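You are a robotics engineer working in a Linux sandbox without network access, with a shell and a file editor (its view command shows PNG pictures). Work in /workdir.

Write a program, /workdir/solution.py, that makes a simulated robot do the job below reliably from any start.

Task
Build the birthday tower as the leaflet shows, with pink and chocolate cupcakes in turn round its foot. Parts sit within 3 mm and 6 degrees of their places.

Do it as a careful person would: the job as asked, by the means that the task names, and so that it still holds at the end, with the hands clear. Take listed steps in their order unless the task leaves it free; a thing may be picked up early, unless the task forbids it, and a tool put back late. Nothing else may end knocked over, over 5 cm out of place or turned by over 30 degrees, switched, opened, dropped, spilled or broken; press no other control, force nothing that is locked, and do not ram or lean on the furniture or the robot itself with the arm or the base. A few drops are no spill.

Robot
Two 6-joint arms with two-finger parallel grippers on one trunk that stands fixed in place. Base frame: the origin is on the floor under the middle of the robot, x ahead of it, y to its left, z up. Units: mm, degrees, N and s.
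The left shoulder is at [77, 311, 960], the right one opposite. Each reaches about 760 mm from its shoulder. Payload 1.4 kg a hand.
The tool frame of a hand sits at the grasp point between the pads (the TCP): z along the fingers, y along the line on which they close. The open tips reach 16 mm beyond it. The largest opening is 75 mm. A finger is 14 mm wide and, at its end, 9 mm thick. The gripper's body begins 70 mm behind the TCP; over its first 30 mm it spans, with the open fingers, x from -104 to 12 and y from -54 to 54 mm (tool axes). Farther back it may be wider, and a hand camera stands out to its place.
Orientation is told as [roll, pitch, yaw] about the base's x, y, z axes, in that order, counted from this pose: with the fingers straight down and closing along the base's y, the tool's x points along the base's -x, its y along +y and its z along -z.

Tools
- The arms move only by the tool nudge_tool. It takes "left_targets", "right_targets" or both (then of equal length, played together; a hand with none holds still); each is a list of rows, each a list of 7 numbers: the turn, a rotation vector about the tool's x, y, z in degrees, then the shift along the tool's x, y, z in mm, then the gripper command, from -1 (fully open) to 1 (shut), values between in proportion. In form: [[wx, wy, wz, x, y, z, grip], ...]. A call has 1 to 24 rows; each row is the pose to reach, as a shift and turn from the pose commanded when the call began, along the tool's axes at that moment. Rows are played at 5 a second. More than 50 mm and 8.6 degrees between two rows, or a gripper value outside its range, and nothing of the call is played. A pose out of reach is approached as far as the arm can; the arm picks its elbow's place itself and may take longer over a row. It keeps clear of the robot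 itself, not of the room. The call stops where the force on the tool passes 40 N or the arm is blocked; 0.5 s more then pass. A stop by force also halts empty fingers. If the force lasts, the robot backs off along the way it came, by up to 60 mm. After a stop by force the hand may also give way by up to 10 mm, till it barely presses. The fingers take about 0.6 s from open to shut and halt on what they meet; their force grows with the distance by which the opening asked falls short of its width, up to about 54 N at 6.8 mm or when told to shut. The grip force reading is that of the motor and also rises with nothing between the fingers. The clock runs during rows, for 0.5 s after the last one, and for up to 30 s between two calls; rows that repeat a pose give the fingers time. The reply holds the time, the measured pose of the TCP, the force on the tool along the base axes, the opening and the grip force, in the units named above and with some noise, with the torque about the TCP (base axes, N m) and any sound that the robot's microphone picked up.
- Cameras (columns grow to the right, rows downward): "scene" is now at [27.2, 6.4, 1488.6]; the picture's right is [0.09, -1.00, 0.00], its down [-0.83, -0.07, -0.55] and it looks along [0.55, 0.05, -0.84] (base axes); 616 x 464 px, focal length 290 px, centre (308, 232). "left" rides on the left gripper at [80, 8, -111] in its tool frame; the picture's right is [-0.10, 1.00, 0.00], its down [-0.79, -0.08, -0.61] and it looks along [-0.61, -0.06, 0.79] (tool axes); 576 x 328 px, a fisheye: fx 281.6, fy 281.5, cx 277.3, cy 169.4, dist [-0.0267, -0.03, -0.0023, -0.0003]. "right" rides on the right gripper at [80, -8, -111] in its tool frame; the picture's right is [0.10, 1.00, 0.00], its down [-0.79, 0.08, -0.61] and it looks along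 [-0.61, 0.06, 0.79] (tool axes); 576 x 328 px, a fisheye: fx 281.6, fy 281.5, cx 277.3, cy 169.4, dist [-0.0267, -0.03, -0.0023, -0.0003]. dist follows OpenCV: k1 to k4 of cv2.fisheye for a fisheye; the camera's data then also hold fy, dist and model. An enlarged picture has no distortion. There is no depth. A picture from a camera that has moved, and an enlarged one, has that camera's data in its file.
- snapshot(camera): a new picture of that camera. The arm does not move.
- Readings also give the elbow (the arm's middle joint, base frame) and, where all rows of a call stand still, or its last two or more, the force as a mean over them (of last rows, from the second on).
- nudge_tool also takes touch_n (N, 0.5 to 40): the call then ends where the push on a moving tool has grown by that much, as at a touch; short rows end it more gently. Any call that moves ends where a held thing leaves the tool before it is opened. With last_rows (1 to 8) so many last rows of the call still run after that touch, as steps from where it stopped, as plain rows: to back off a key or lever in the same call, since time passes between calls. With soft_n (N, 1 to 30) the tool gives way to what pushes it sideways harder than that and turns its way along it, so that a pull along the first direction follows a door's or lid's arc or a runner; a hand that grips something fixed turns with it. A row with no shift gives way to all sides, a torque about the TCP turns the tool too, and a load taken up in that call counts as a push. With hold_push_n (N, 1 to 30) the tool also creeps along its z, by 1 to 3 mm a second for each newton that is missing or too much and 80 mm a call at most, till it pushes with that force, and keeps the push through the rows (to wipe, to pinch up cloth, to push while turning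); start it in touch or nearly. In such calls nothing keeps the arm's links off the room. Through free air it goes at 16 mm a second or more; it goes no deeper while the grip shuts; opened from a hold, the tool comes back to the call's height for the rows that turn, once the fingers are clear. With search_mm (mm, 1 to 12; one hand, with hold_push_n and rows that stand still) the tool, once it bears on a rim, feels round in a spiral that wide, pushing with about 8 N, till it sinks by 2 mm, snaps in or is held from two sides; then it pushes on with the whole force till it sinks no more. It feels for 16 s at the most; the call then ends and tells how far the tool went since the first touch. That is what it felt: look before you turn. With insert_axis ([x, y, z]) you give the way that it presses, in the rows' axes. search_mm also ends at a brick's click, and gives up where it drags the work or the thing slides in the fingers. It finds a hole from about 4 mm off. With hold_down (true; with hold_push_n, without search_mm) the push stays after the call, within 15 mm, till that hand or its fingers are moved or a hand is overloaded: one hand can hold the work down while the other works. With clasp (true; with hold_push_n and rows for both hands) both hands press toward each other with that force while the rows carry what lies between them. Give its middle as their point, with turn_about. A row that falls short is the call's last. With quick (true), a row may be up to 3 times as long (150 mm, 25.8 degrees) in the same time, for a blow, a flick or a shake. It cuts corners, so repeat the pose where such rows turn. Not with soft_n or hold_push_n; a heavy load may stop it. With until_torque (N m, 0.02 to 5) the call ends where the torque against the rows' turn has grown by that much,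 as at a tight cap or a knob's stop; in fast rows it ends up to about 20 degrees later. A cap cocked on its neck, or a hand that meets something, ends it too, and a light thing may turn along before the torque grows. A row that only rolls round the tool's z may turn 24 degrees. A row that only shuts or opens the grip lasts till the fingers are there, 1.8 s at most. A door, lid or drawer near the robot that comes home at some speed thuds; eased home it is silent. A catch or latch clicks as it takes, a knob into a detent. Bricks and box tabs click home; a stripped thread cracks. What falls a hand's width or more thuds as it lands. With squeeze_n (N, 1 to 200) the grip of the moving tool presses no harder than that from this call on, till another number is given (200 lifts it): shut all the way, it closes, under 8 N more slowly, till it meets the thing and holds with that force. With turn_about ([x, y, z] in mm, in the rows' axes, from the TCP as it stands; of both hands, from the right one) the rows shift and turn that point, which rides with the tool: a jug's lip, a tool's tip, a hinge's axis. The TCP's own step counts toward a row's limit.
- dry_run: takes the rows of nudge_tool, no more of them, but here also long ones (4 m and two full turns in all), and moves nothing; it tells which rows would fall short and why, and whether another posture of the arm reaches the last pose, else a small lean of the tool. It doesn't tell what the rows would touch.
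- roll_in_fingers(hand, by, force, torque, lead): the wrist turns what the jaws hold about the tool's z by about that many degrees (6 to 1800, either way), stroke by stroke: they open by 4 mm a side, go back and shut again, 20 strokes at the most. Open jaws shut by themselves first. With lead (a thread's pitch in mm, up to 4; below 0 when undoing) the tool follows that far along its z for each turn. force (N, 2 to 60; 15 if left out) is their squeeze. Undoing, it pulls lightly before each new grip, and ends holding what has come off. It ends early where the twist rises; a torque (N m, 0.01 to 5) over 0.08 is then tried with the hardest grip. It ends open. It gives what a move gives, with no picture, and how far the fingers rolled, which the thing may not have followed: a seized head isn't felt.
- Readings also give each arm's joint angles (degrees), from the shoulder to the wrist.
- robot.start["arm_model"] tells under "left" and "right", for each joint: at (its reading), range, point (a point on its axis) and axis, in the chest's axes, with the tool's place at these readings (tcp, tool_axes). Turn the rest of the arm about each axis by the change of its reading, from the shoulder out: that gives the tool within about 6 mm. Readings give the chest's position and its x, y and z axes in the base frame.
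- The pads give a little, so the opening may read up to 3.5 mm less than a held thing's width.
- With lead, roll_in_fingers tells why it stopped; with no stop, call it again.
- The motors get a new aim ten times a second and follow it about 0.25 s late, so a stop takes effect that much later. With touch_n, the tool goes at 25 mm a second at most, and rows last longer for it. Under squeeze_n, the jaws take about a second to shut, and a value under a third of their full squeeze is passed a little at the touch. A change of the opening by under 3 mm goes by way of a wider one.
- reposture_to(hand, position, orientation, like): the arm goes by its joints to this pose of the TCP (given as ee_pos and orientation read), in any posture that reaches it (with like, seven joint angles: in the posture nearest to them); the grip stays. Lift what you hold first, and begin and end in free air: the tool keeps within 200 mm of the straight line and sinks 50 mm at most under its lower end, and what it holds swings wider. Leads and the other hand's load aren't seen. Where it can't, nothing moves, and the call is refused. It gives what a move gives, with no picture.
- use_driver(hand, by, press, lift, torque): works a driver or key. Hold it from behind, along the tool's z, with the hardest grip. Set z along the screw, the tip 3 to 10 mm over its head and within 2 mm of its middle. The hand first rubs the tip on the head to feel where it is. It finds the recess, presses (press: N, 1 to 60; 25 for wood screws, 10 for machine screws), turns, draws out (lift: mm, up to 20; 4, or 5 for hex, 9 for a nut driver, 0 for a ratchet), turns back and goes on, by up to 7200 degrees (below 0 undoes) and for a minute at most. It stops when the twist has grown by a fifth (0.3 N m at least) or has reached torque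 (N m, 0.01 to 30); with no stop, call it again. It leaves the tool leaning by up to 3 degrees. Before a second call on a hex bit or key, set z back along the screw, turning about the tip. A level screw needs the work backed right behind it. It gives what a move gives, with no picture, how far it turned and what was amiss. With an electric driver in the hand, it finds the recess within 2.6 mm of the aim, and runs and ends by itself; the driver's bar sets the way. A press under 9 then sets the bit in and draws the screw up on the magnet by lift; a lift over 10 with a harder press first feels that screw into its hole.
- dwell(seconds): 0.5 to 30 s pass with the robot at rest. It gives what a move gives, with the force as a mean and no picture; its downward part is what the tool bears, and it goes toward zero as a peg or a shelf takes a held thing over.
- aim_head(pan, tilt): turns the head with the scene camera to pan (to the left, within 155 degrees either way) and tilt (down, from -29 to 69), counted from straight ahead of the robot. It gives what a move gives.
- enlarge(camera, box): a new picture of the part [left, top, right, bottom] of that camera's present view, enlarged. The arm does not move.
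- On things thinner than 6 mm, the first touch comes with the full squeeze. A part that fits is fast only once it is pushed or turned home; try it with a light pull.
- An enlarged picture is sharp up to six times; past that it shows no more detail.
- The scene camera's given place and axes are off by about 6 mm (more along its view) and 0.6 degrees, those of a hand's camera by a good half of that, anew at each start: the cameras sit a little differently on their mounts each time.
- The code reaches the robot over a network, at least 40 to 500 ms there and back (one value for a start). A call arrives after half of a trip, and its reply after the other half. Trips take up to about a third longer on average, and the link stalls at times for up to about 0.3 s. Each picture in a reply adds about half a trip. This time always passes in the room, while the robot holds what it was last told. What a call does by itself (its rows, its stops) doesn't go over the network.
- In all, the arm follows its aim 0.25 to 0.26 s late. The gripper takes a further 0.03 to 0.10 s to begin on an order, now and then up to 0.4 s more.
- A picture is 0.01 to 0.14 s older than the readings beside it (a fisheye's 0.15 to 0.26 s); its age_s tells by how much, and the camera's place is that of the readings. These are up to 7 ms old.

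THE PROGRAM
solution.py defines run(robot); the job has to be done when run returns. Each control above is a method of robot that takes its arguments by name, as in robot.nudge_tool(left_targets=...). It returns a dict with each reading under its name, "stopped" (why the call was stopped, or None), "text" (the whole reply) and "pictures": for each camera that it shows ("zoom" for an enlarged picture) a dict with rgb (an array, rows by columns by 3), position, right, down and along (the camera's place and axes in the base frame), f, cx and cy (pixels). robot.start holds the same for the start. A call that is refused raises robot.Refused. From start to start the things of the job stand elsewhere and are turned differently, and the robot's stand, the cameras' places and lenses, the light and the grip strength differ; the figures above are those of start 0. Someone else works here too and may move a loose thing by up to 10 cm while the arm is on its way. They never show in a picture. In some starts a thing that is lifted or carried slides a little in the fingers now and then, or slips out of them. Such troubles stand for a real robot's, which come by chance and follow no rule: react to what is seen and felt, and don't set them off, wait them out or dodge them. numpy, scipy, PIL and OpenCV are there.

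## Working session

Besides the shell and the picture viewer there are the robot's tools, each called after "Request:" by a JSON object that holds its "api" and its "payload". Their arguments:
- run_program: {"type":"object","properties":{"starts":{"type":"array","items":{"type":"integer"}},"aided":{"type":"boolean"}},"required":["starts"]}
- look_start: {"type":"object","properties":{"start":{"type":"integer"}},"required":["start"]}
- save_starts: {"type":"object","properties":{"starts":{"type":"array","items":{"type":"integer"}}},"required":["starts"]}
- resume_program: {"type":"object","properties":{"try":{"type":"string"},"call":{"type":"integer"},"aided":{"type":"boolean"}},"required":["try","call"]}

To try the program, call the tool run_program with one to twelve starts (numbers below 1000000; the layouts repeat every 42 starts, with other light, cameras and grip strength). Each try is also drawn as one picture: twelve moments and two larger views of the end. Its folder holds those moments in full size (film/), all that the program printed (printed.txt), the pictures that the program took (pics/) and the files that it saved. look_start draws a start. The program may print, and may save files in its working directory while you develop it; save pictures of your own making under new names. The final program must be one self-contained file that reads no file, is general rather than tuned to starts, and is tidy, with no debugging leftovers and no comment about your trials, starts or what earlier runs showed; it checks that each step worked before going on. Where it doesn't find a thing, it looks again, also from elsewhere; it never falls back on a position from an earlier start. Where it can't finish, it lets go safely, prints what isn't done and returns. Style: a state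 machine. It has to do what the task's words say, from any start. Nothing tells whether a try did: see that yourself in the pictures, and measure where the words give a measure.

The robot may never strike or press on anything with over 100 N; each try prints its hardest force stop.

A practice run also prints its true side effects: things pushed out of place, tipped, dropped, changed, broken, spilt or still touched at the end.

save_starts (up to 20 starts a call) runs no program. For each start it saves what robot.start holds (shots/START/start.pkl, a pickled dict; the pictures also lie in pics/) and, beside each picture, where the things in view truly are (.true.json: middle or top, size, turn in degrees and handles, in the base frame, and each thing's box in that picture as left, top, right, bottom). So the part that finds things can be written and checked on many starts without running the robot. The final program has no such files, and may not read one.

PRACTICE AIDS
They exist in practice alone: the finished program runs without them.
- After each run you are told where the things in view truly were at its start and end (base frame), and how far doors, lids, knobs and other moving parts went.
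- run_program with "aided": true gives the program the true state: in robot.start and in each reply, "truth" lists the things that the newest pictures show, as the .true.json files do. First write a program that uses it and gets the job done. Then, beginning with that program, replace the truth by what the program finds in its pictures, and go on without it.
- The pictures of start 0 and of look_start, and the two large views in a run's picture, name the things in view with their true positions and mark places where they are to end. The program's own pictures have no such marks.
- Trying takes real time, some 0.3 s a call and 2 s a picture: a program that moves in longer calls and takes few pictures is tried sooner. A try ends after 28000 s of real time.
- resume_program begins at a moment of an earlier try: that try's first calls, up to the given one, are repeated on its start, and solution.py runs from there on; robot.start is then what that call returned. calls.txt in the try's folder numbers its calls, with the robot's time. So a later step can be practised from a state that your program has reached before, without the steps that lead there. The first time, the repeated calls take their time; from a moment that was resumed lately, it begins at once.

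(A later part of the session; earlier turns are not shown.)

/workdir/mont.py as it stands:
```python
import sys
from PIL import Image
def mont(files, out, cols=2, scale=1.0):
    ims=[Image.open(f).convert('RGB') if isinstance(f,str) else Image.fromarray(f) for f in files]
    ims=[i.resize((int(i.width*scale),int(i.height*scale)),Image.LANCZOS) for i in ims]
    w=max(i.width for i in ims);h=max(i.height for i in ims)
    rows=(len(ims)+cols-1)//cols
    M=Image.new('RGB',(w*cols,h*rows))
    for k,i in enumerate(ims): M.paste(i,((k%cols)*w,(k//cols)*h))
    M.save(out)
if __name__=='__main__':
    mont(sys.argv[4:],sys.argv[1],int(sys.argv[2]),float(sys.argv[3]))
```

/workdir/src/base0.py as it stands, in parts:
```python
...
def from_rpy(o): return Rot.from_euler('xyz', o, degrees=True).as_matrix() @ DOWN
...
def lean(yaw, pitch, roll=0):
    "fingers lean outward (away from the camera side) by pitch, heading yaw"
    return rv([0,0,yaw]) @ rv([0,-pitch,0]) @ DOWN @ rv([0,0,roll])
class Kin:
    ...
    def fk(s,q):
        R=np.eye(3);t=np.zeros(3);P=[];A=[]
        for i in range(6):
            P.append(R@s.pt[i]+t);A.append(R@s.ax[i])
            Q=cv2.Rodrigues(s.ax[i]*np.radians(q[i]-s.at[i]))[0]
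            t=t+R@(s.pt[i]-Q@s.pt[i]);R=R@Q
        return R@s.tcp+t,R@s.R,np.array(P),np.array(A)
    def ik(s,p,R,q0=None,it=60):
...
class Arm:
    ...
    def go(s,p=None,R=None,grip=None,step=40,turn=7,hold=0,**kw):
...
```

```bash
cd /workdir; cat runs/002_start0/printed.txt | cut -c1-400; ls runs/002_start0 runs/002_start0/pics | head -40
```

```text
cat: runs/002_start0/printed.txt: No such file or directory
ls: cannot access 'runs/002_start0': No such file or directory
ls: cannot access 'runs/002_start0/pics': No such file or directory
```

```bash
cd /workdir; cat runs/003_start0/printed.txt | cut -c1-400; ls runs/003_start0 runs/003_start0/pics | head -30;  ls runs/003_start0/pics | tail
```

```text
right t 1.9 cmd [ 330. -300. 1000.] err [-2.7 -3.3 -1. ] [-0.   0.3 -0.2] F [-1.7, -0.3, -0.9] gap 75.1 None [] 1.0
time: 1.9
left_ee_pos: [264.4, 458.9, 1024.3]
left_orientation: [0.9, -0.3, 0.1]
left_force: [-0.4, 0.2, 1.0]
left_wrist_torque: [-0.01, -0.02, 0.0]
left_finger_gap: 74.9
left_grasp_force: 0.1
left_joint angles: [-32.3, 5.0, 0.0, 89.2, 85.0, 90.6, -32.2]
left_elbow: [94.4, 320.7, 1223.2]
right_ee_pos: [327.3, -303.3, 999.0]
right_orientation: [0.1, -9.7, 19.8]
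right_force: [-1.7, -0.3, -0.9]
right_wrist_torque: [0.01, 0.02, 0.04]
right_finger_gap: 75.1
right_grasp_force: 0.2
right_joint angles: [0.3, -0.3, 0.0, 99.7, 71.5, 86.7, -19.2]
right_elbow: [78.4, -303.3, 1224.6]
right joints allow a turn about the tool's z of: [140.0, -100.0]
chest position: [0.0, -0.1, 959.9]
chest axes: [[1.0, 0.0, 0.0], [0.0, 1.0, 0.0], [0.0, 0.0, 1.0]]
head pan, tilt: [5.0, 56.7]
right t 4.1 cmd [480. -60. 900.] err [-0.9 -2.7  4.7] [ 0.3 -0.  -0.2] F [-2.6, -2.0, -0.6] gap 75.1 None [] 1.2
time: 5.6
left_ee_pos: [264.6, 458.8, 1024.3]
left_orientation: [0.9, -0.3, 0.0]
left_force: [0.2, -0.3, -0.4]
left_mean force: [0.19, 0.13, -0.07]
left_wrist_torque: [0.03, 0.0, -0.01]
left_finger_gap: 74.9
left_grasp_force: 0.1
left_joint angles: [-32.2, 5.0, 0.0, 89.2, 85.0, 90.6, -32.2]
left_elbow: [94.4, 320.7, 1223.2]
right_ee_pos: [479.1, -62.3, 904.9]
right_orientation: [0.3, -20.3, 29.8]
right_force: [-2.7, -1.7, -0.6]
right_mean force: [-3.02, -1.82, -0.58]
right_wrist_torque: [0.01, 0.03, 0.01]
right_finger_gap: 75.1
right_grasp_force: 0.1
right_joint angles: [29.5, 39.6, 0.0, 68.2, 51.9, 89.5, -0.3]
right_elbow: [225.2, -206.5, 1161.0]
chest position: [0.0, -0.1, 959.9]
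chest axes: [[1.0, 0.0, 0.0], [0.0, 1.0, 0.0], [0.0, 0.0, 1.0]]
head pan, tilt: [5.0, 56.7]
right t 6.3 cmd [481. -60. 900.] err [ 0.5 -0.8  4.3] [ 0.6 -0.2 -0.1] F [-2.1, -1.2, -0.8] gap 75.1 None [] 1.1
right t 7.1 cmd [482. -60. 900.] err [-0.5 -0.5  4.4] [ 0.5 -0.3 -0.1] F [-2.0, -1.2, -0.5] gap 75.1 None [] 0.4
right t 7.9 cmd [483. -60. 900.] err [-1.6 -0.6  3.8] [ 0.4 -0.2 -0.1] F [-2.9, -2.1, 0.1] gap 75.1 None [] 0.4
right t 8.6 cmd [484. -60. 900.] err [-1.2  0.1  3.2] [ 0.5 -0.3 -0.1] F [-2.1, -1.8, -1.3] gap 75.1 None [] 0.3
right t 9.4 cmd [486. -60. 900.] err [-0.4  0.9  3.2] [ 0.6 -0.5 -0.2] F [-3.1, -2.2, -0.1] gap 75.1 None [] 0.4
right t 10.1 cmd [488. -60. 900.] err [-0.3  1.   3.7] [ 0.6 -0.5 -0.3] F [-2.8, -1.5, -0.8] gap 75.1 None [] 0.3
right t 10.9 cmd [486. -60. 900.] err [0.9 1.8 3.7] [ 0.5 -0.4 -0.1] F [-0.7, 0.5, 0.8] gap 75.1 None [] 0.5
right t 11.6 cmd [484. -60. 900.] err [2.1 1.5 3.1] [ 0.5 -0.3 -0.1] F [1.4, 1.0, -0.2] gap 75.1 None [] 0.8
right t 12.4 cmd [482. -60. 900.] err [ 0.7  0.2 -0.8] [ 0.1  0.4 -0.1] F [3.6, 1.6, 0.4] gap 75.1 None [] 0.4
right t 13.2 cmd [480. -60. 900.] err [ 0.3 -1.2 -4.8] [-0.2  0.8 -0.1] F [2.6, 1.5, 0.5] gap 75.1 None [] 0.3
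right t 13.9 cmd [480. -58. 900.] err [-0.1 -2.6 -4.9] [-0.2  0.9 -0.1] F [0.9, 0.4, -0.3] gap 75.1 None [] 0.4
right t 14.7 cmd [480. -56. 900.] err [-1.2 -2.9 -5. ] [-0.2  0.9  0. ] F [0.5, 0.2, 0.7] gap 75.1 None [] 0.4
right t 15.4 cmd [480. -54. 900.] err [-1.9 -3.2 -4.8] [-0.2  0.8 -0.1] F [0.6, -0.4, -1.6] gap 75.1 None [] 0.5
right t 16.2 cmd [480. -56. 900.] err [-1.8 -1.5 -4.8] [-0.1  0.9 -0.1] F [0.5, -0.4, 0.0] gap 75.1 None [] 0.4
right t 16.9 cmd [480. -58. 900.] err [-1.7  0.2 -4.3] [-0.1  0.9 -0.1] F [2.7, 1.8, 0.6] gap 75.1 None [] 0.9
right t 17.7 cmd [480. -60. 900.] err [-1.8  0.7 -5.4] [-0.1  1.  -0.2] F [2.6, 1.7, 0.0] gap 75.1 None [] 0.5
right t 18.4 cmd [480. -60. 902.] err [-1.6  0.3 -7.4] [-0.2  0.9 -0.3] F [0.5, 0.5, 0.1] gap 75.1 None [] 0.5
right t 19.2 cmd [480. -60. 904.] err [-2.2  0.3 -9.2] [-0.3  1.  -0.2] F [1.2, -0.5, -0.5] gap 75.1 None [] 0.5
right t 19.9 cmd [480. -60. 908.] err [-1.3  0.5 -9.3] [-0.2  0.9 -0.2] F [-1.0, 0.0, -0.5] gap 75.1 None [] 0.5
right t 20.7 cmd [480. -60. 912.] err [-1.6  1.1 -9. ] [-0.2  0.9 -0.2] F [-0.8, -0.9, -0.9] gap 75.1 None [] 0.4
right t 21.5 cmd [480. -60. 916.] err [-1.5  0.5 -9.9] [-0.3  1.  -0.2] F [-0.1, -0.1, -0.6] gap 75.1 None [] 0.4
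right t 22.2 cmd [480. -60. 912.] err [-1.5  0.6 -5.9] [-0.3  1.  -0.2] F [0.8, 0.7, -0.8] gap 75.1 None [] 0.9
right t 23.0 cmd [480. -60. 908.] err [-0.5  1.8 -2.6] [-0.1  0.7 -0.1] F [3.3, 2.2, 1.3] gap 75.1 None [] 0.4
right t 23.7 cmd [480. -60. 904.] err [-1.3  1.2 -3.2] [-0.2  0.8 -0.2] F [3.3, 1.7, 0.0] gap 75.1 None [] 0.3
right t 24.5 cmd [480. -60. 900.] err [-1.1  0.7 -2.9] [-0.1  0.7 -0.2] F [2.2, 1.3, 0.3] gap 75.1 None [] 0.3
taken
1.69 times; it has an f, cx and cy of its own {'position': array([ 385.8, -122.4,  975.4]), 'right': array([-0.5753,  0.8176, -0.0257]), 'down': array([0.4334, 0.3312, 0.8381]), 'along': array([ 0.6937,  0.471 , -0.5449]), 'f': 477.1, 'cx': 267.2, 'cy': 420.7, 'age_s': 0.231}
{'stopped': None, 'text': "right hand would fall short: row 1 (row 1: the arm can't take that pose from this posture; short by 245.0 mm and 0.0 degrees; no clear posture reaches the last pose from here)", 'right hand would fall short': "row 1 (row 1: the arm can't take that pose from this posture; short by 245.0 mm and 0.0 degrees; no clear posture reaches the last pose from here)", 'truth': [{'na
['Refused', 'start']
runs/003_start0:
calls.txt
film
film.png
log.pkl
pics
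printed.txt
solution.py

runs/003_start0/pics:
000_left.json
000_left.png
000_right.json
000_right.png
000_scene.json
000_scene.png
033_right.json
033_right.png
034_zoom.json
034_zoom.png
000_left.json
000_left.png
000_right.json
000_right.png
000_scene.json
000_scene.png
033_right.json
033_right.png
034_zoom.json
034_zoom.png
```

```bash
cd /workdir; P=runs/003_start0/pics; python3 mont.py tmp/a.png 2 1.2 $P/033_right.png $P/034_zoom.png runs/003_start0/film/11*; cat $P/033_right.json; cat > an1.py <<'EOF'
exec(open('src/base0.py').read())
import sys
np.set_printoptions(precision=2,suppress=True,linewidth=200)
d=pickle.load(open('shots/0/start.pkl','rb'))
K=Kin(d['arm_model']['right'])
for l in pickle.load(open(sys.argv[1],'rb')):
    q=np.array(l['right_joint angles'])[[0,1,3,4,5,6]]
    p,R,_,_=K.fk(q)
    qc,e=K.ik(l['cp'],l['cR'],q)
    qm,e=K.ik(np.array(l['right_ee_pos']),from_rpy(l['right_orientation']),q)
    print(p-l['right_ee_pos'],'qc',qc,'qm-qc',qm-qc,'q-qm',q-qm)
EOF
python3 an1.py runs/003_start0/log.pkl
```

```text
{"position": [385.8, -122.4, 975.4], "right": [-0.5752, 0.8176, -0.0256], "down": [0.4334, 0.3312, 0.8381], "along": [0.6937, 0.471, -0.5449], "f": 281.6, "cx": 277.3, "cy": 169.4, "fy": 281.5, "dist": [-0.0267, -0.03, -0.0023, -0.0003], "model": "fisheye", "age_s": 0.217}[-0.09 -0.22 -0.25] qc [  1.01   0.01  99.11  71.42  86.76 -18.72] qm-qc [-0.67 -0.3   0.53  0.12 -0.07 -0.49] q-qm [-0.04 -0.01  0.06 -0.04  0.01  0.01]
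[0.42 0.1  0.34] qc [29.74 40.48 67.83 51.7  89.92 -0.25] qm-qc [-0.33 -0.87  0.41  0.26 -0.31 -0.03] q-qm [-0.01 -0.01 -0.04 -0.06 -0.   -0.03]
[ 0.12 -0.28 -0.52] qc [29.68 40.72 67.42 51.86 89.89 -0.3 ] qm-qc [-0.25 -0.62  0.15 -0.02 -0.42 -0.05] q-qm [-0.03  0.1  -0.07  0.06  0.03  0.05]
[-0.21  0.2   0.19] qc [29.62 40.95 67.03 52.02 89.87 -0.36] qm-qc [-0.12 -0.81  0.45 -0.13 -0.28  0.07] q-qm [ 0.   -0.03  0.02  0.01 -0.1  -0.01]
[-0.2   0.25 -0.02] qc [29.56 41.18 66.64 52.18 89.85 -0.42] qm-qc [-0.07 -0.96  0.82 -0.25 -0.26  0.13] q-qm [ 0.01 -0.02  0.04 -0.03 -0.1  -0.01]
[ 0.01  0.46 -0.1 ] qc [29.5  41.42 66.23 52.35 89.83 -0.47] qm-qc [-0.02 -0.88  0.84 -0.46 -0.24  0.17] q-qm [ 0.02  0.06 -0.08  0.01 -0.09  0.  ]
[-0.41  0.03 -0.21] qc [29.38 41.9  65.42 52.68 89.79 -0.59] qm-qc [ 0.02 -0.82  0.77 -0.65 -0.19  0.31] q-qm [-0.    0.02  0.    0.07 -0.1  -0.02]
[-0.43  0.03 -0.04] qc [29.26 42.39 64.6  53.02 89.75 -0.7 ] qm-qc [ 0.03 -0.79  0.62 -0.53 -0.15  0.41] q-qm [ 0.01  0.01 -0.02  0.11 -0.09 -0.11]
[-0.05 -0.02 -0.04] qc [29.38 41.9  65.41 52.69 89.79 -0.59] qm-qc [ 0.04 -0.28 -0.26 -0.06 -0.22  0.22] q-qm [-0.02 -0.02  0.05 -0.03 -0.07 -0.04]
[0.39 0.16 0.43] qc [29.5  41.43 66.22 52.36 89.83 -0.47] qm-qc [-0.07  0.09 -0.77  0.18 -0.26  0.13] q-qm [-0.04 -0.01 -0.05 -0.04 -0.07  0.05]
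[-0.14  0.22 -0.28] qc [29.62 40.96 67.02 52.03 89.87 -0.36] qm-qc [-0.12  0.55 -0.79  0.54 -0.27  0.07] q-qm [-0.   -0.01  0.07 -0.07 -0.1  -0.02]
[-0.18  0.24 -0.19] qc [29.74 40.48 67.81 51.71 89.91 -0.24] qm-qc [-0.24  0.92 -0.58  0.46 -0.31 -0.05] q-qm [ 0.    0.1  -0.14  0.13 -0.1  -0.01]
[-0.09  0.19 -0.09] qc [29.95 40.75 67.36 51.89 89.98 -0.04] qm-qc [-0.37  0.75 -0.29  0.44 -0.35 -0.16] q-qm [ 0.01 -0.    0.02 -0.03 -0.03  0.01]
[0.09 0.09 0.01] qc [30.17 41.02 66.91 52.08 90.05  0.16] qm-qc [-0.34  0.46  0.24  0.21 -0.38 -0.23] q-qm [-0.03  0.03 -0.05  0.01 -0.08  0.07]
[ 0.02 -0.27 -0.19] qc [30.38 41.29 66.45 52.26 90.13  0.35] qm-qc [-0.32  0.13  0.75 -0.08 -0.34 -0.12] q-qm [-0.06  0.08 -0.1   0.12 -0.09 -0.04]
[-0.08  0.03 -0.19] qc [30.17 41.02 66.91 52.08 90.06  0.16] qm-qc [-0.18  0.38  0.33  0.09 -0.4   0.01] q-qm [ 0.02  0.1  -0.13  0.13  0.04  0.03]
[ 0.34 -0.35  0.11] qc [29.96 40.76 67.36 51.9  89.99 -0.04] qm-qc [-0.01  0.62 -0.19  0.37 -0.34  0.18] q-qm [-0.04  0.02 -0.07  0.04  0.05  0.07]
[ 0.1 -0.1 -0.3] qc [29.74 40.48 67.81 51.71 89.92 -0.24] qm-qc [ 0.05  0.8  -0.26  0.35 -0.28  0.33] q-qm [ 0.01  0.01  0.05 -0.06  0.07  0.02]
[-0.47  0.09 -0.37] qc [29.74 40.45 67.42 52.14 89.91 -0.25] qm-qc [ 0.03  0.83  0.15 -0.08 -0.15  0.41] q-qm [ 0.02  0.02  0.04  0.04 -0.06 -0.06]
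[0.27 0.17 0.68] qc [29.74 40.41 67.02 52.57 89.91 -0.25] qm-qc [ 0.07  0.83  0.54 -0.37 -0.18  0.35] q-qm [-0.01 -0.05 -0.06  0.   -0.04 -0.  ]
[-0.49  0.05 -0.52] qc [29.74 40.35 66.22 53.44 89.91 -0.25] qm-qc [ 0.04  0.94  0.4  -0.44 -0.19  0.32] q-qm [ 0.02  0.01  0.08  0.   -0.03  0.03]
[ 0.15 -0.36  0.39] qc [29.74 40.31 65.38 54.31 89.91 -0.25] qm-qc [ 0.12  0.92  0.36 -0.38 -0.16  0.39] q-qm [-0.06 -0.02 -0.05  0.07 -0.05 -0.05]
[-0.19  0.11  0.3 ] qc [29.74 40.28 64.52 55.2  89.91 -0.25] qm-qc [ 0.05  0.96  0.48 -0.44 -0.18  0.33] q-qm [ 0.01 -0.04 -0.    0.04 -0.03  0.02]
[0.18 0.22 0.37] qc [29.74 40.3  65.39 54.32 89.92 -0.24] qm-qc [ 0.06  0.95 -0.41  0.46 -0.18  0.33] q-qm [-0.   -0.05  0.02 -0.07 -0.03  0.01]
[-0.2   0.35 -0.06] qc [29.74 40.35 66.22 53.44 89.92 -0.24] qm-qc [ 0.12  0.85 -0.94  0.68 -0.19  0.3 ] q-qm [ 0.04 -0.    0.02 -0.02 -0.02  0.04]
[ 0.44 -0.12  0.08] qc [29.74 40.41 67.02 52.57 89.92 -0.24] qm-qc [ 0.11  0.82 -0.77  0.75 -0.16  0.38] q-qm [-0.05 -0.03  0.05 -0.12 -0.05 -0.04]
[0.02 0.26 0.27] qc [29.74 40.49 67.8  51.72 89.92 -0.24] qm-qc [ 0.04  0.68 -0.59  0.61 -0.19  0.32] q-qm [ 0.01  0.03 -0.11  0.08 -0.03  0.02]
```

View /workdir/tmp/a.png

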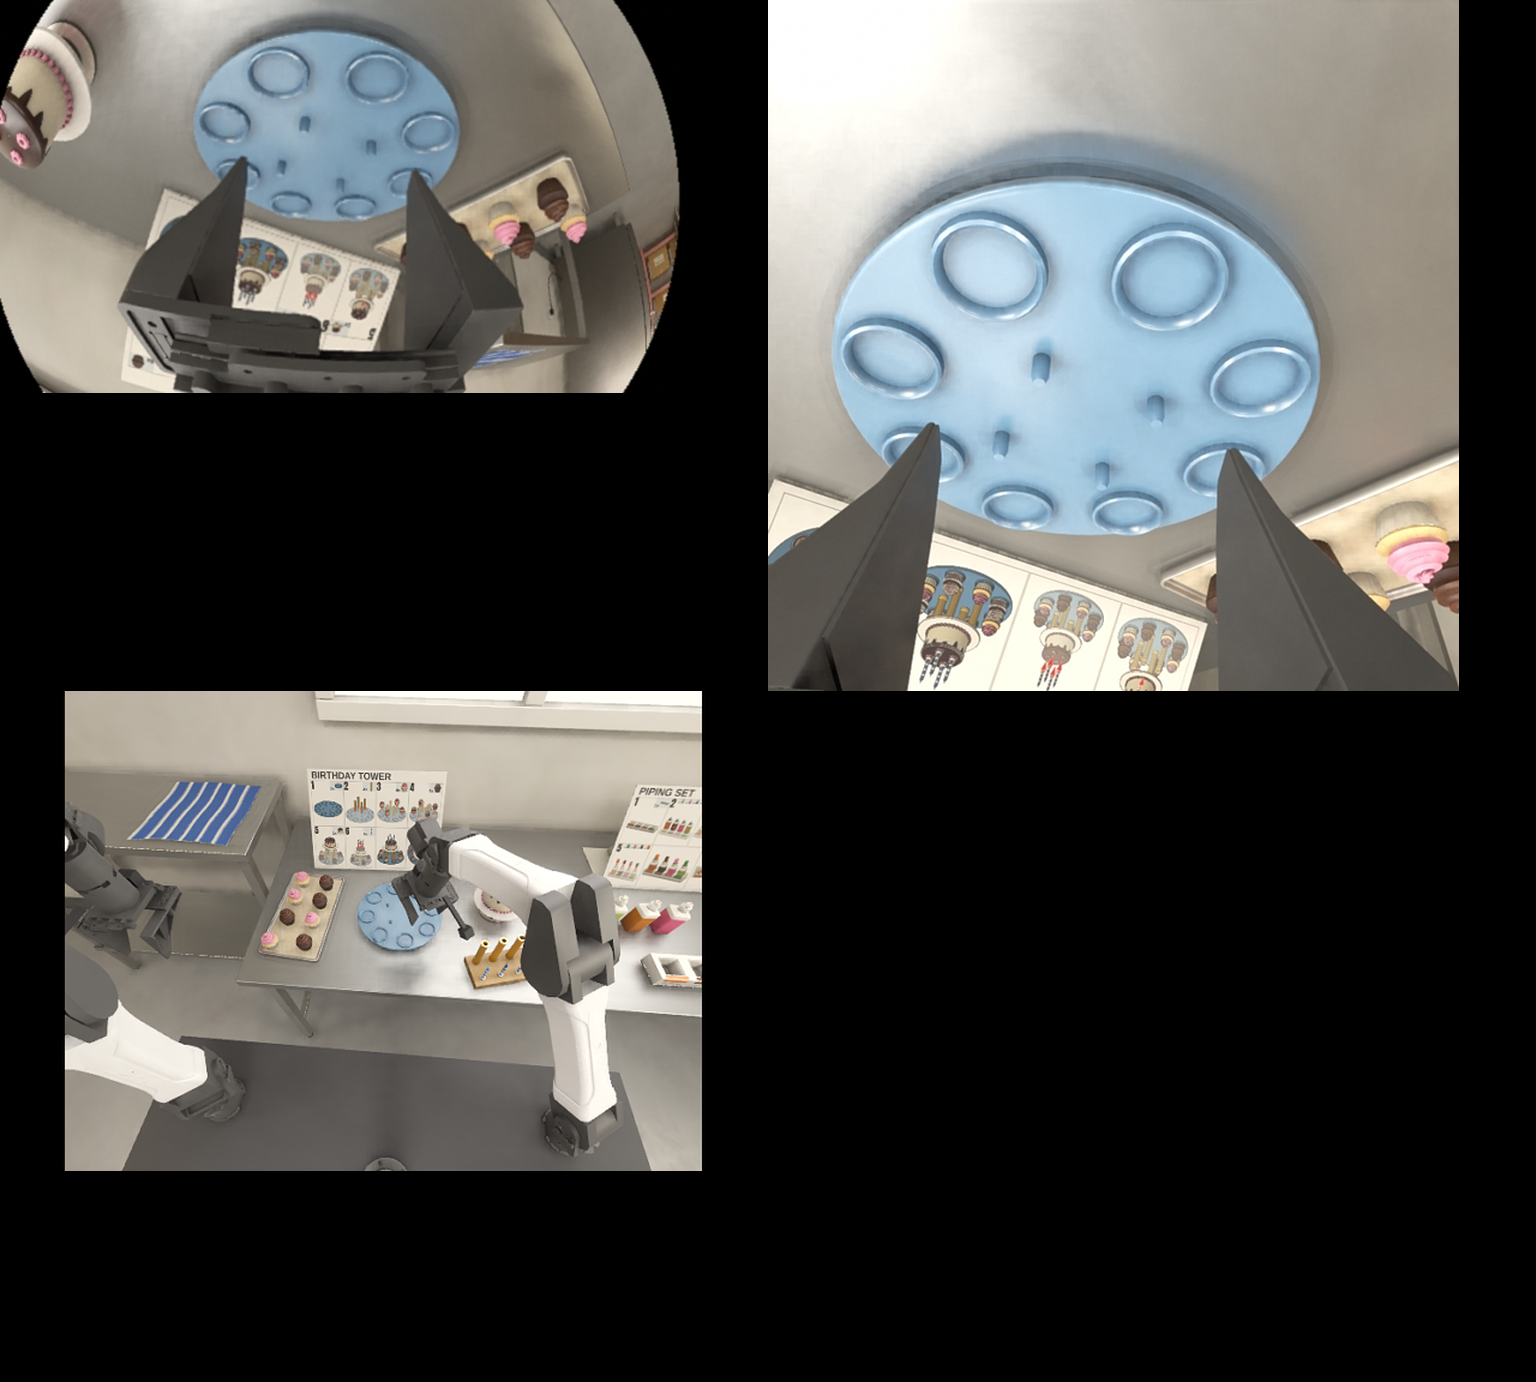

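```bash
cd /workdir; cat src/base0.py > solution.py; cat >> solution.py <<'EOF'
def run(robot):
    log=[]
    R=Arm(robot,'right',log);L=Arm(robot,'left',log)
    def z(cam,box): return robot.enlarge(camera=cam,box=box)
    for b in ([275,170,375,270],[385,160,460,235],[385,222,475,297]): z('scene',b)
    L.go([420,260,900],lean(0,30));robot.snapshot(camera='left');z('left',[190,20,370,200])
    L.go([400,270,830],lean(0,45));robot.snapshot(camera='left');z('left',[190,20,370,200])
    L.go([400,200,950],lean(-20,45))
    L.go([480,-130,900],lean(-48,55));robot.snapshot(camera='left')
    L.go([480,-130,800],lean(-48,58));robot.snapshot(camera='left');z('left',[190,60,370,240])
    L.go([480,-130,785],lean(-48,62));robot.snapshot(camera='left');z('left',[190,60,370,240]);z('left',[230,110,330,210])
    robot.snapshot(camera='scene');z('scene',[300,180,420,300])
    L.go([480,-130,950],lean(-48,55))
    L.go([350,300,1000],lean(0,10))
    R.go([330,-290,860],lean(10,45));robot.snapshot(camera='right');z('right',[150,0,410,260])
    R.go([560,-270,960],lean(0,20));robot.snapshot(camera='right');z('right',[190,20,370,200])
    pickle.dump(log,open('log.pkl','wb'))
EOF
```

```text
(no output)
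```

Request:
{"api": "run_program", "payload": {"starts": [0]}}

```text
start 0: the program ran to its end; ended at 20 s after 29 calls; force stops 0; side effects: none; picture: runs/004_start0/film.png
truly, at the start (base frame, mm): blue tower stand middle [583.0, 4.0, 759.0], turned -78.0 degrees; pink cupcake middle [454.0, 364.0, 769.0], turned 49.0 degrees; chocolate cupcake middle [457.0, 266.0, 769.0], turned 42.0 degrees; pink cupcake middle [533.0, 259.0, 769.0], turned 89.0 degrees; chocolate cupcake middle [540.0, 337.0, 769.0], turned 136.0 degrees; pink cupcake middle [616.0, 330.0, 769.0], turned -177.0 degrees; chocolate cupcake middle [609.0, 252.0, 769.0], turned -130.0 degrees; pink cupcake middle [691.0, 323.0, 769.0], turned -83.0 degrees; chocolate cupcake middle [684.0, 245.0, 769.0], turned -36.0 degrees; gold pillar middle [435.0, -209.0, 809.0], turned -75.0 degrees; striped candle middle [386.0, -222.0, 786.0], turned -75.0 degrees; gold pillar middle [447.0, -256.0, 809.0], turned -75.0 degrees; striped candle middle [399.0, -269.0, 786.0], turned -75.0 degrees; gold pillar middle [459.0, -302.0, 809.0], turned -75.0 degrees; striped candle middle [411.0, -315.0, 786.0], turned -75.0 degrees; gold pillar middle [472.0, -349.0, 809.0], turned -75.0 degrees
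truly, at the end (base frame, mm): blue tower stand middle [583.0, 4.0, 759.0], turned -78.0 degrees; pink cupcake middle [454.0, 364.0, 769.0], turned 49.0 degrees; chocolate cupcake middle [457.0, 266.0, 769.0], turned 42.0 degrees; pink cupcake middle [533.0, 259.0, 769.0], turned 89.0 degrees; chocolate cupcake middle [540.0, 337.0, 769.0], turned 136.0 degrees; pink cupcake middle [616.0, 330.0, 769.0], turned -177.0 degrees; chocolate cupcake middle [609.0, 252.0, 769.0], turned -130.0 degrees; pink cupcake middle [691.0, 323.0, 769.0], turned -83.0 degrees; chocolate cupcake middle [684.0, 245.0, 769.0], turned -36.0 degrees; gold pillar middle [435.0, -209.0, 809.0], turned -75.0 degrees; striped candle middle [386.0, -222.0, 786.0], turned -75.0 degrees; gold pillar middle [447.0, -256.0, 809.0], turned -75.0 degrees; striped candle middle [399.0, -269.0, 786.0], turned -75.0 degrees; gold pillar middle [459.0, -302.0, 809.0], turned -75.0 degrees; striped candle middle [411.0, -315.0, 786.0], turned -75.0 degrees; gold pillar middle [472.0, -349.0, 809.0], turned -75.0 degrees
left t 2.7 cmd [420. 260. 900.] err [1.5 0.8 5.8] [-0.3 -0.7 -0.2] F [-1.5, 0.7, 0.5] gap 74.9 None [] 1.2
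left t 4.0 cmd [400. 270. 830.] err [ 4.9 -2.2  7.2] [-0.4 -0.6 -0.3] F [0.5, 0.6, 1.7] gap 74.9 None [] 0.7
left t 5.5 cmd [400. 200. 950.] err [-2.9  4.9 -7.5] [0.  0.4 0.7] F [0.1, 0.4, -0.7] gap 74.9 None [] 0.8
left t 7.9 cmd [ 480. -130.  900.] err [2.4 4.9 1.7] [-0.6 -0.3  0.8] F [-3.0, 4.6, -0.2] gap 74.9 None [] 1.4
left t 9.1 cmd [ 480. -130.  800.] err [1.7 0.8 8.4] [-0.5 -0.4  0.4] F [-0.2, -0.5, 1.0] gap 74.9 None [] 0.7
left t 10.2 cmd [ 480. -130.  785.] err [1.4 0.1 7.9] [-0.2 -0.3  0.3] F [-1.0, 0.5, 0.7] gap 74.9 None [] 0.4
left t 12.1 cmd [ 480. -130.  950.] err [  0.4   2.1 -12.4] [0.5 0.7 0.2] F [-1.0, -0.4, -1.3] gap 74.9 None [] 0.9
left t 15.1 cmd [ 350.  300. 1000.] err [-0.7 -4.7 -2.5] [-0.3  0.  -0.4] F [0.1, -0.4, -0.2] gap 74.9 None [] 1.1
right t 17.1 cmd [ 330. -290.  860.] err [-0.3  0.3  1.8] [-0.1  0.3  0. ] F [0.0, -0.5, 0.5] gap 75.1 None [] 0.9
right t 19.4 cmd [ 560. -270.  960.] err [-3.5 -0.9  5.9] [ 0.2 -0.5  0.1] F [-5.2, -1.3, -1.9] gap 75.1 None [] 1.1
```

```bash
cd /workdir; P=runs/004_start0/pics; ls $P/*.png | xargs -n1 basename | tr '\n' ' '; F=($(ls $P/*.png | tail -n +7)); python3 mont.py tmp/a.png 3 0.9 ${F[@]:0:12};  python3 mont.py tmp/b.png 2 1 ${F[@]:12:4}
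```

```text
000_left.png 000_right.png 000_scene.png 001_zoom.png 002_zoom.png 003_zoom.png 005_left.png 006_zoom.png 008_left.png 009_zoom.png 013_left.png 015_left.png 016_zoom.png 018_left.png 019_zoom.png 020_zoom.png 021_scene.png 022_zoom.png 027_right.png 028_zoom.png 030_right.png 031_zoom.png 
```

View /workdir/tmp/a.png

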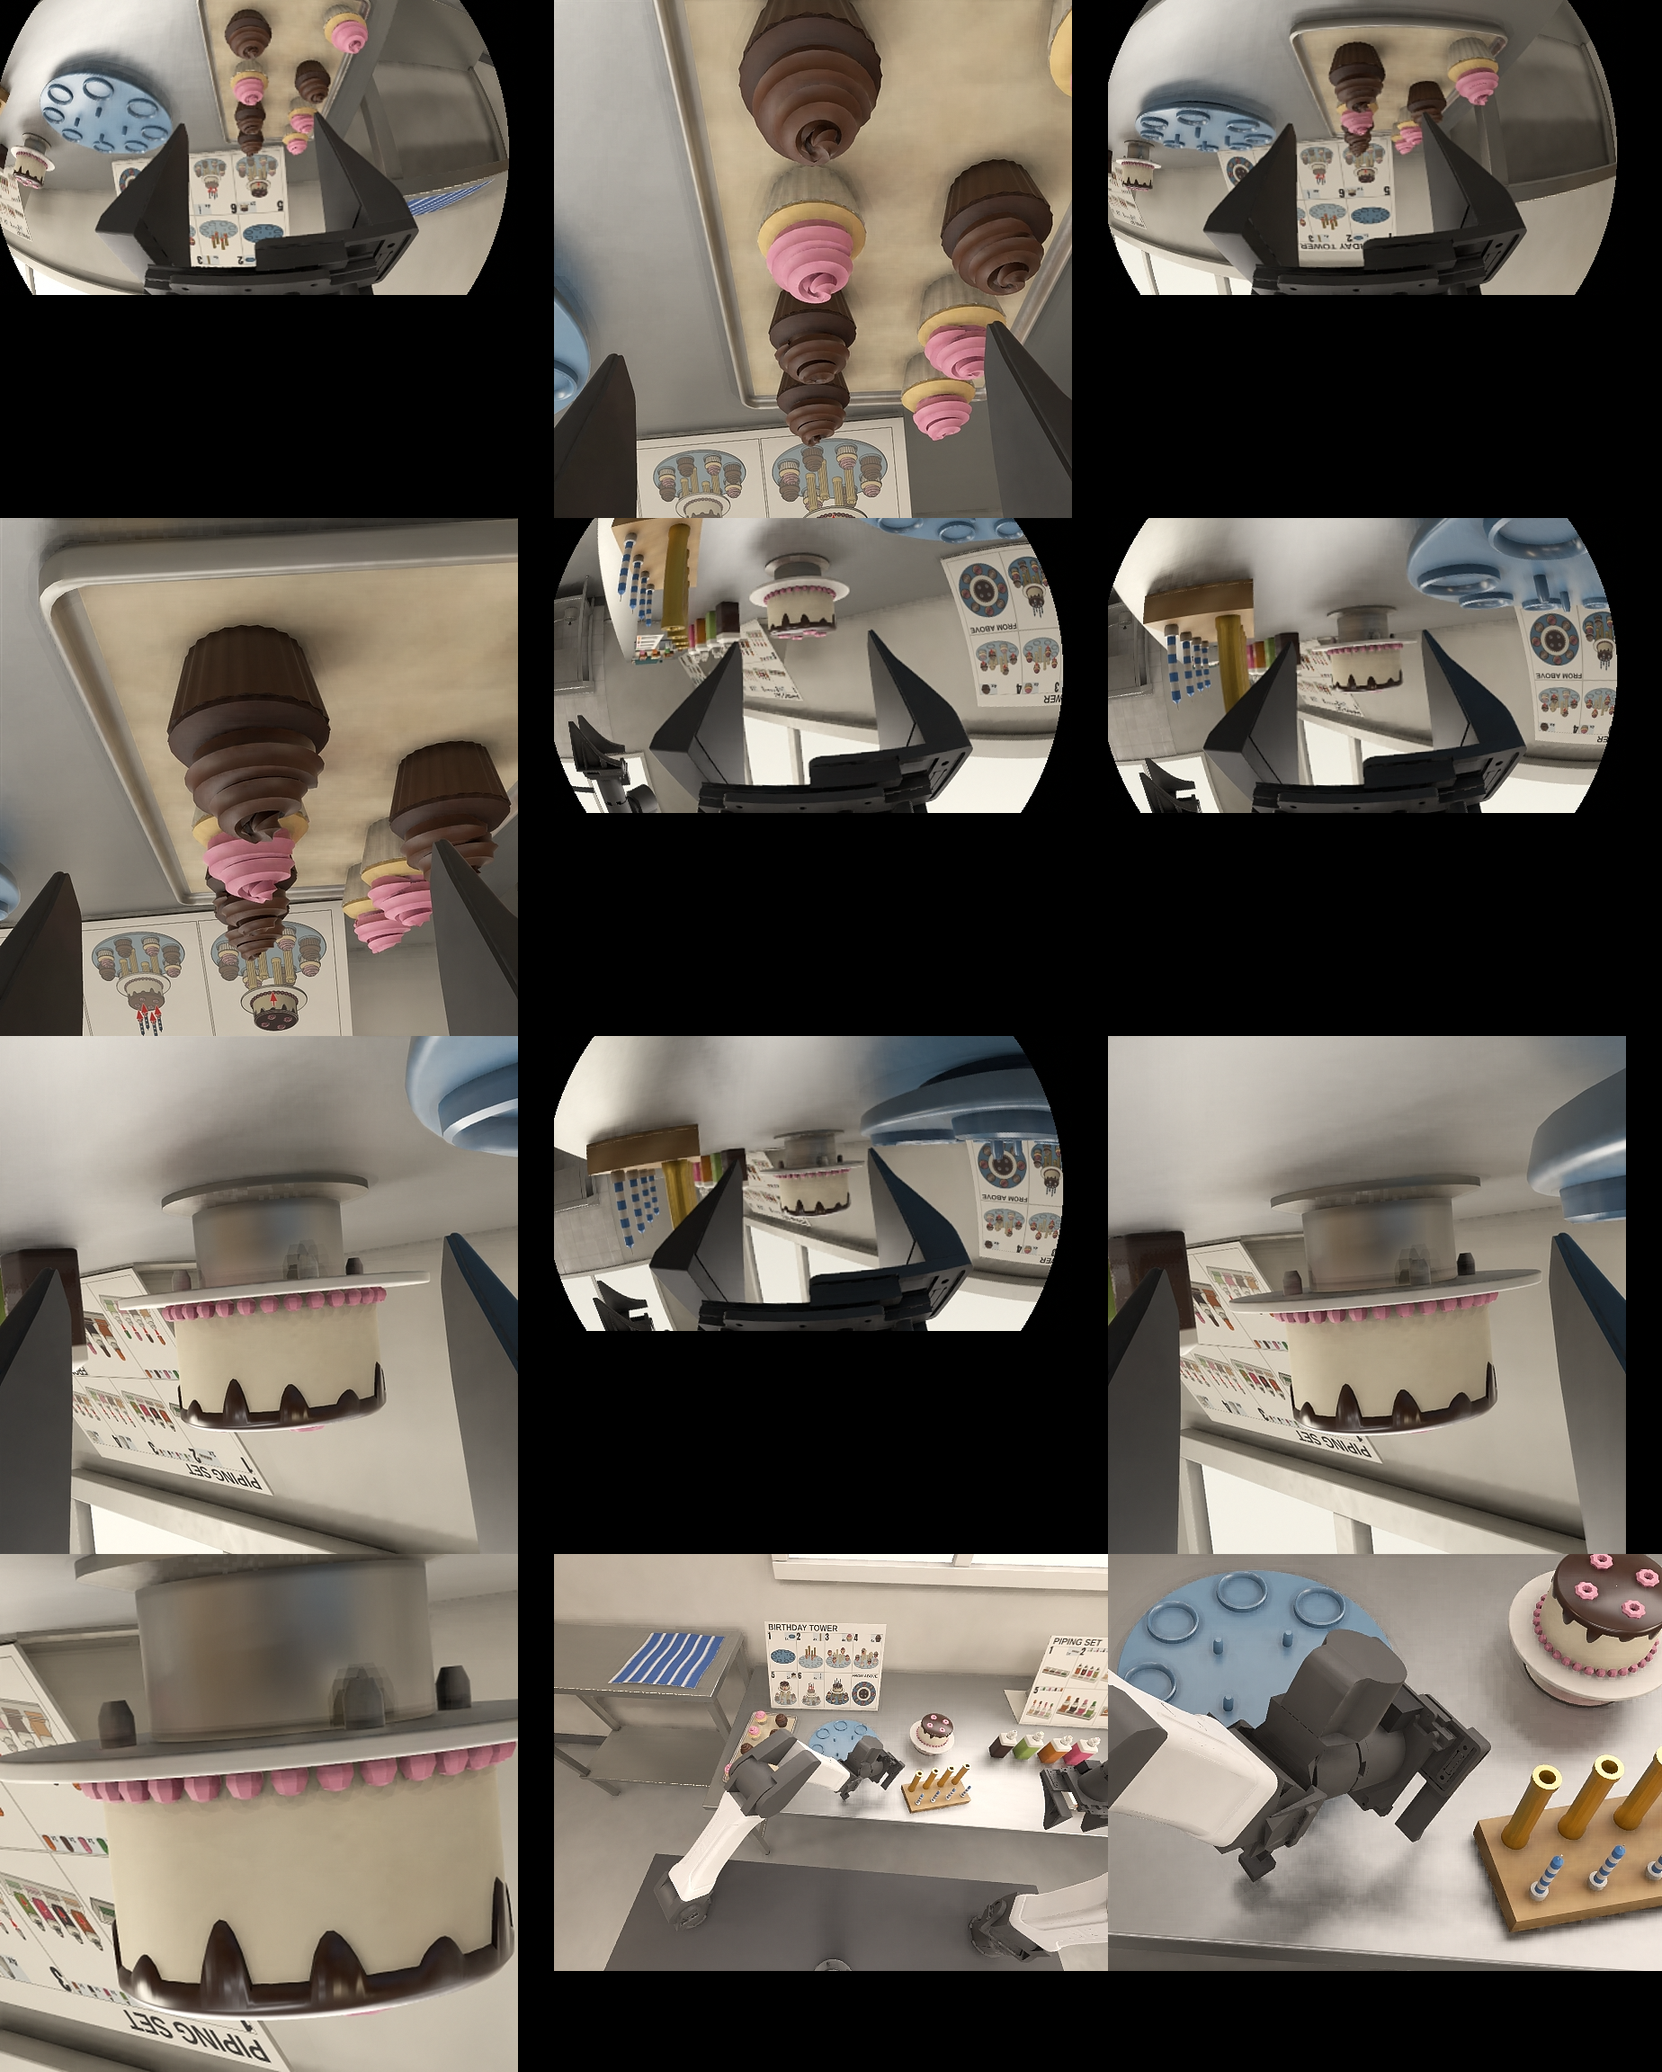

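View /workdir/tmp/b.png

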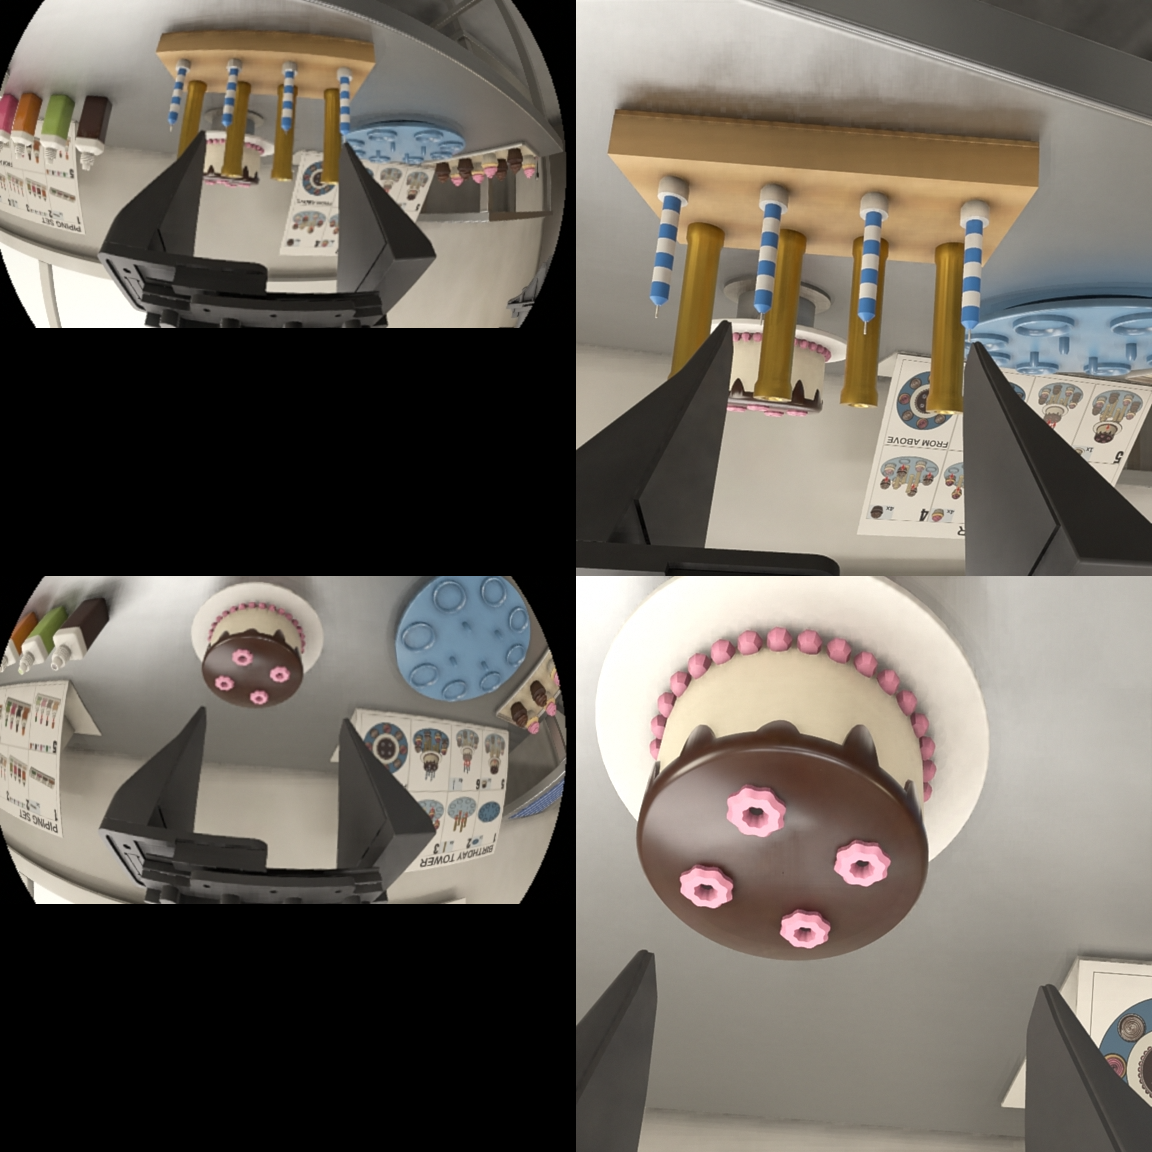

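```bash
cd /workdir; cat src/base0.py > solution.py; cat >> solution.py <<'EOF'
def run(robot):
    log=[]
    R=Arm(robot,'right',log);L=Arm(robot,'left',log)
    R.go([220,-520,1020],lean(-20,0));L.go([220,520,1020],lean(20,0))
    robot.aim_head(pan=0,tilt=55)
    r=robot.snapshot(camera='scene');f=r['pictures']['scene']['f']
    for a,b in ((-0.72,-0.02),(-0.35,0.35),(0.02,0.72)):
        robot.enlarge(camera='scene',box=[int(308+a*f),int(232-0.33*f),int(308+b*f),int(232+0.2*f)])
EOF
```

```text
(no output)
```

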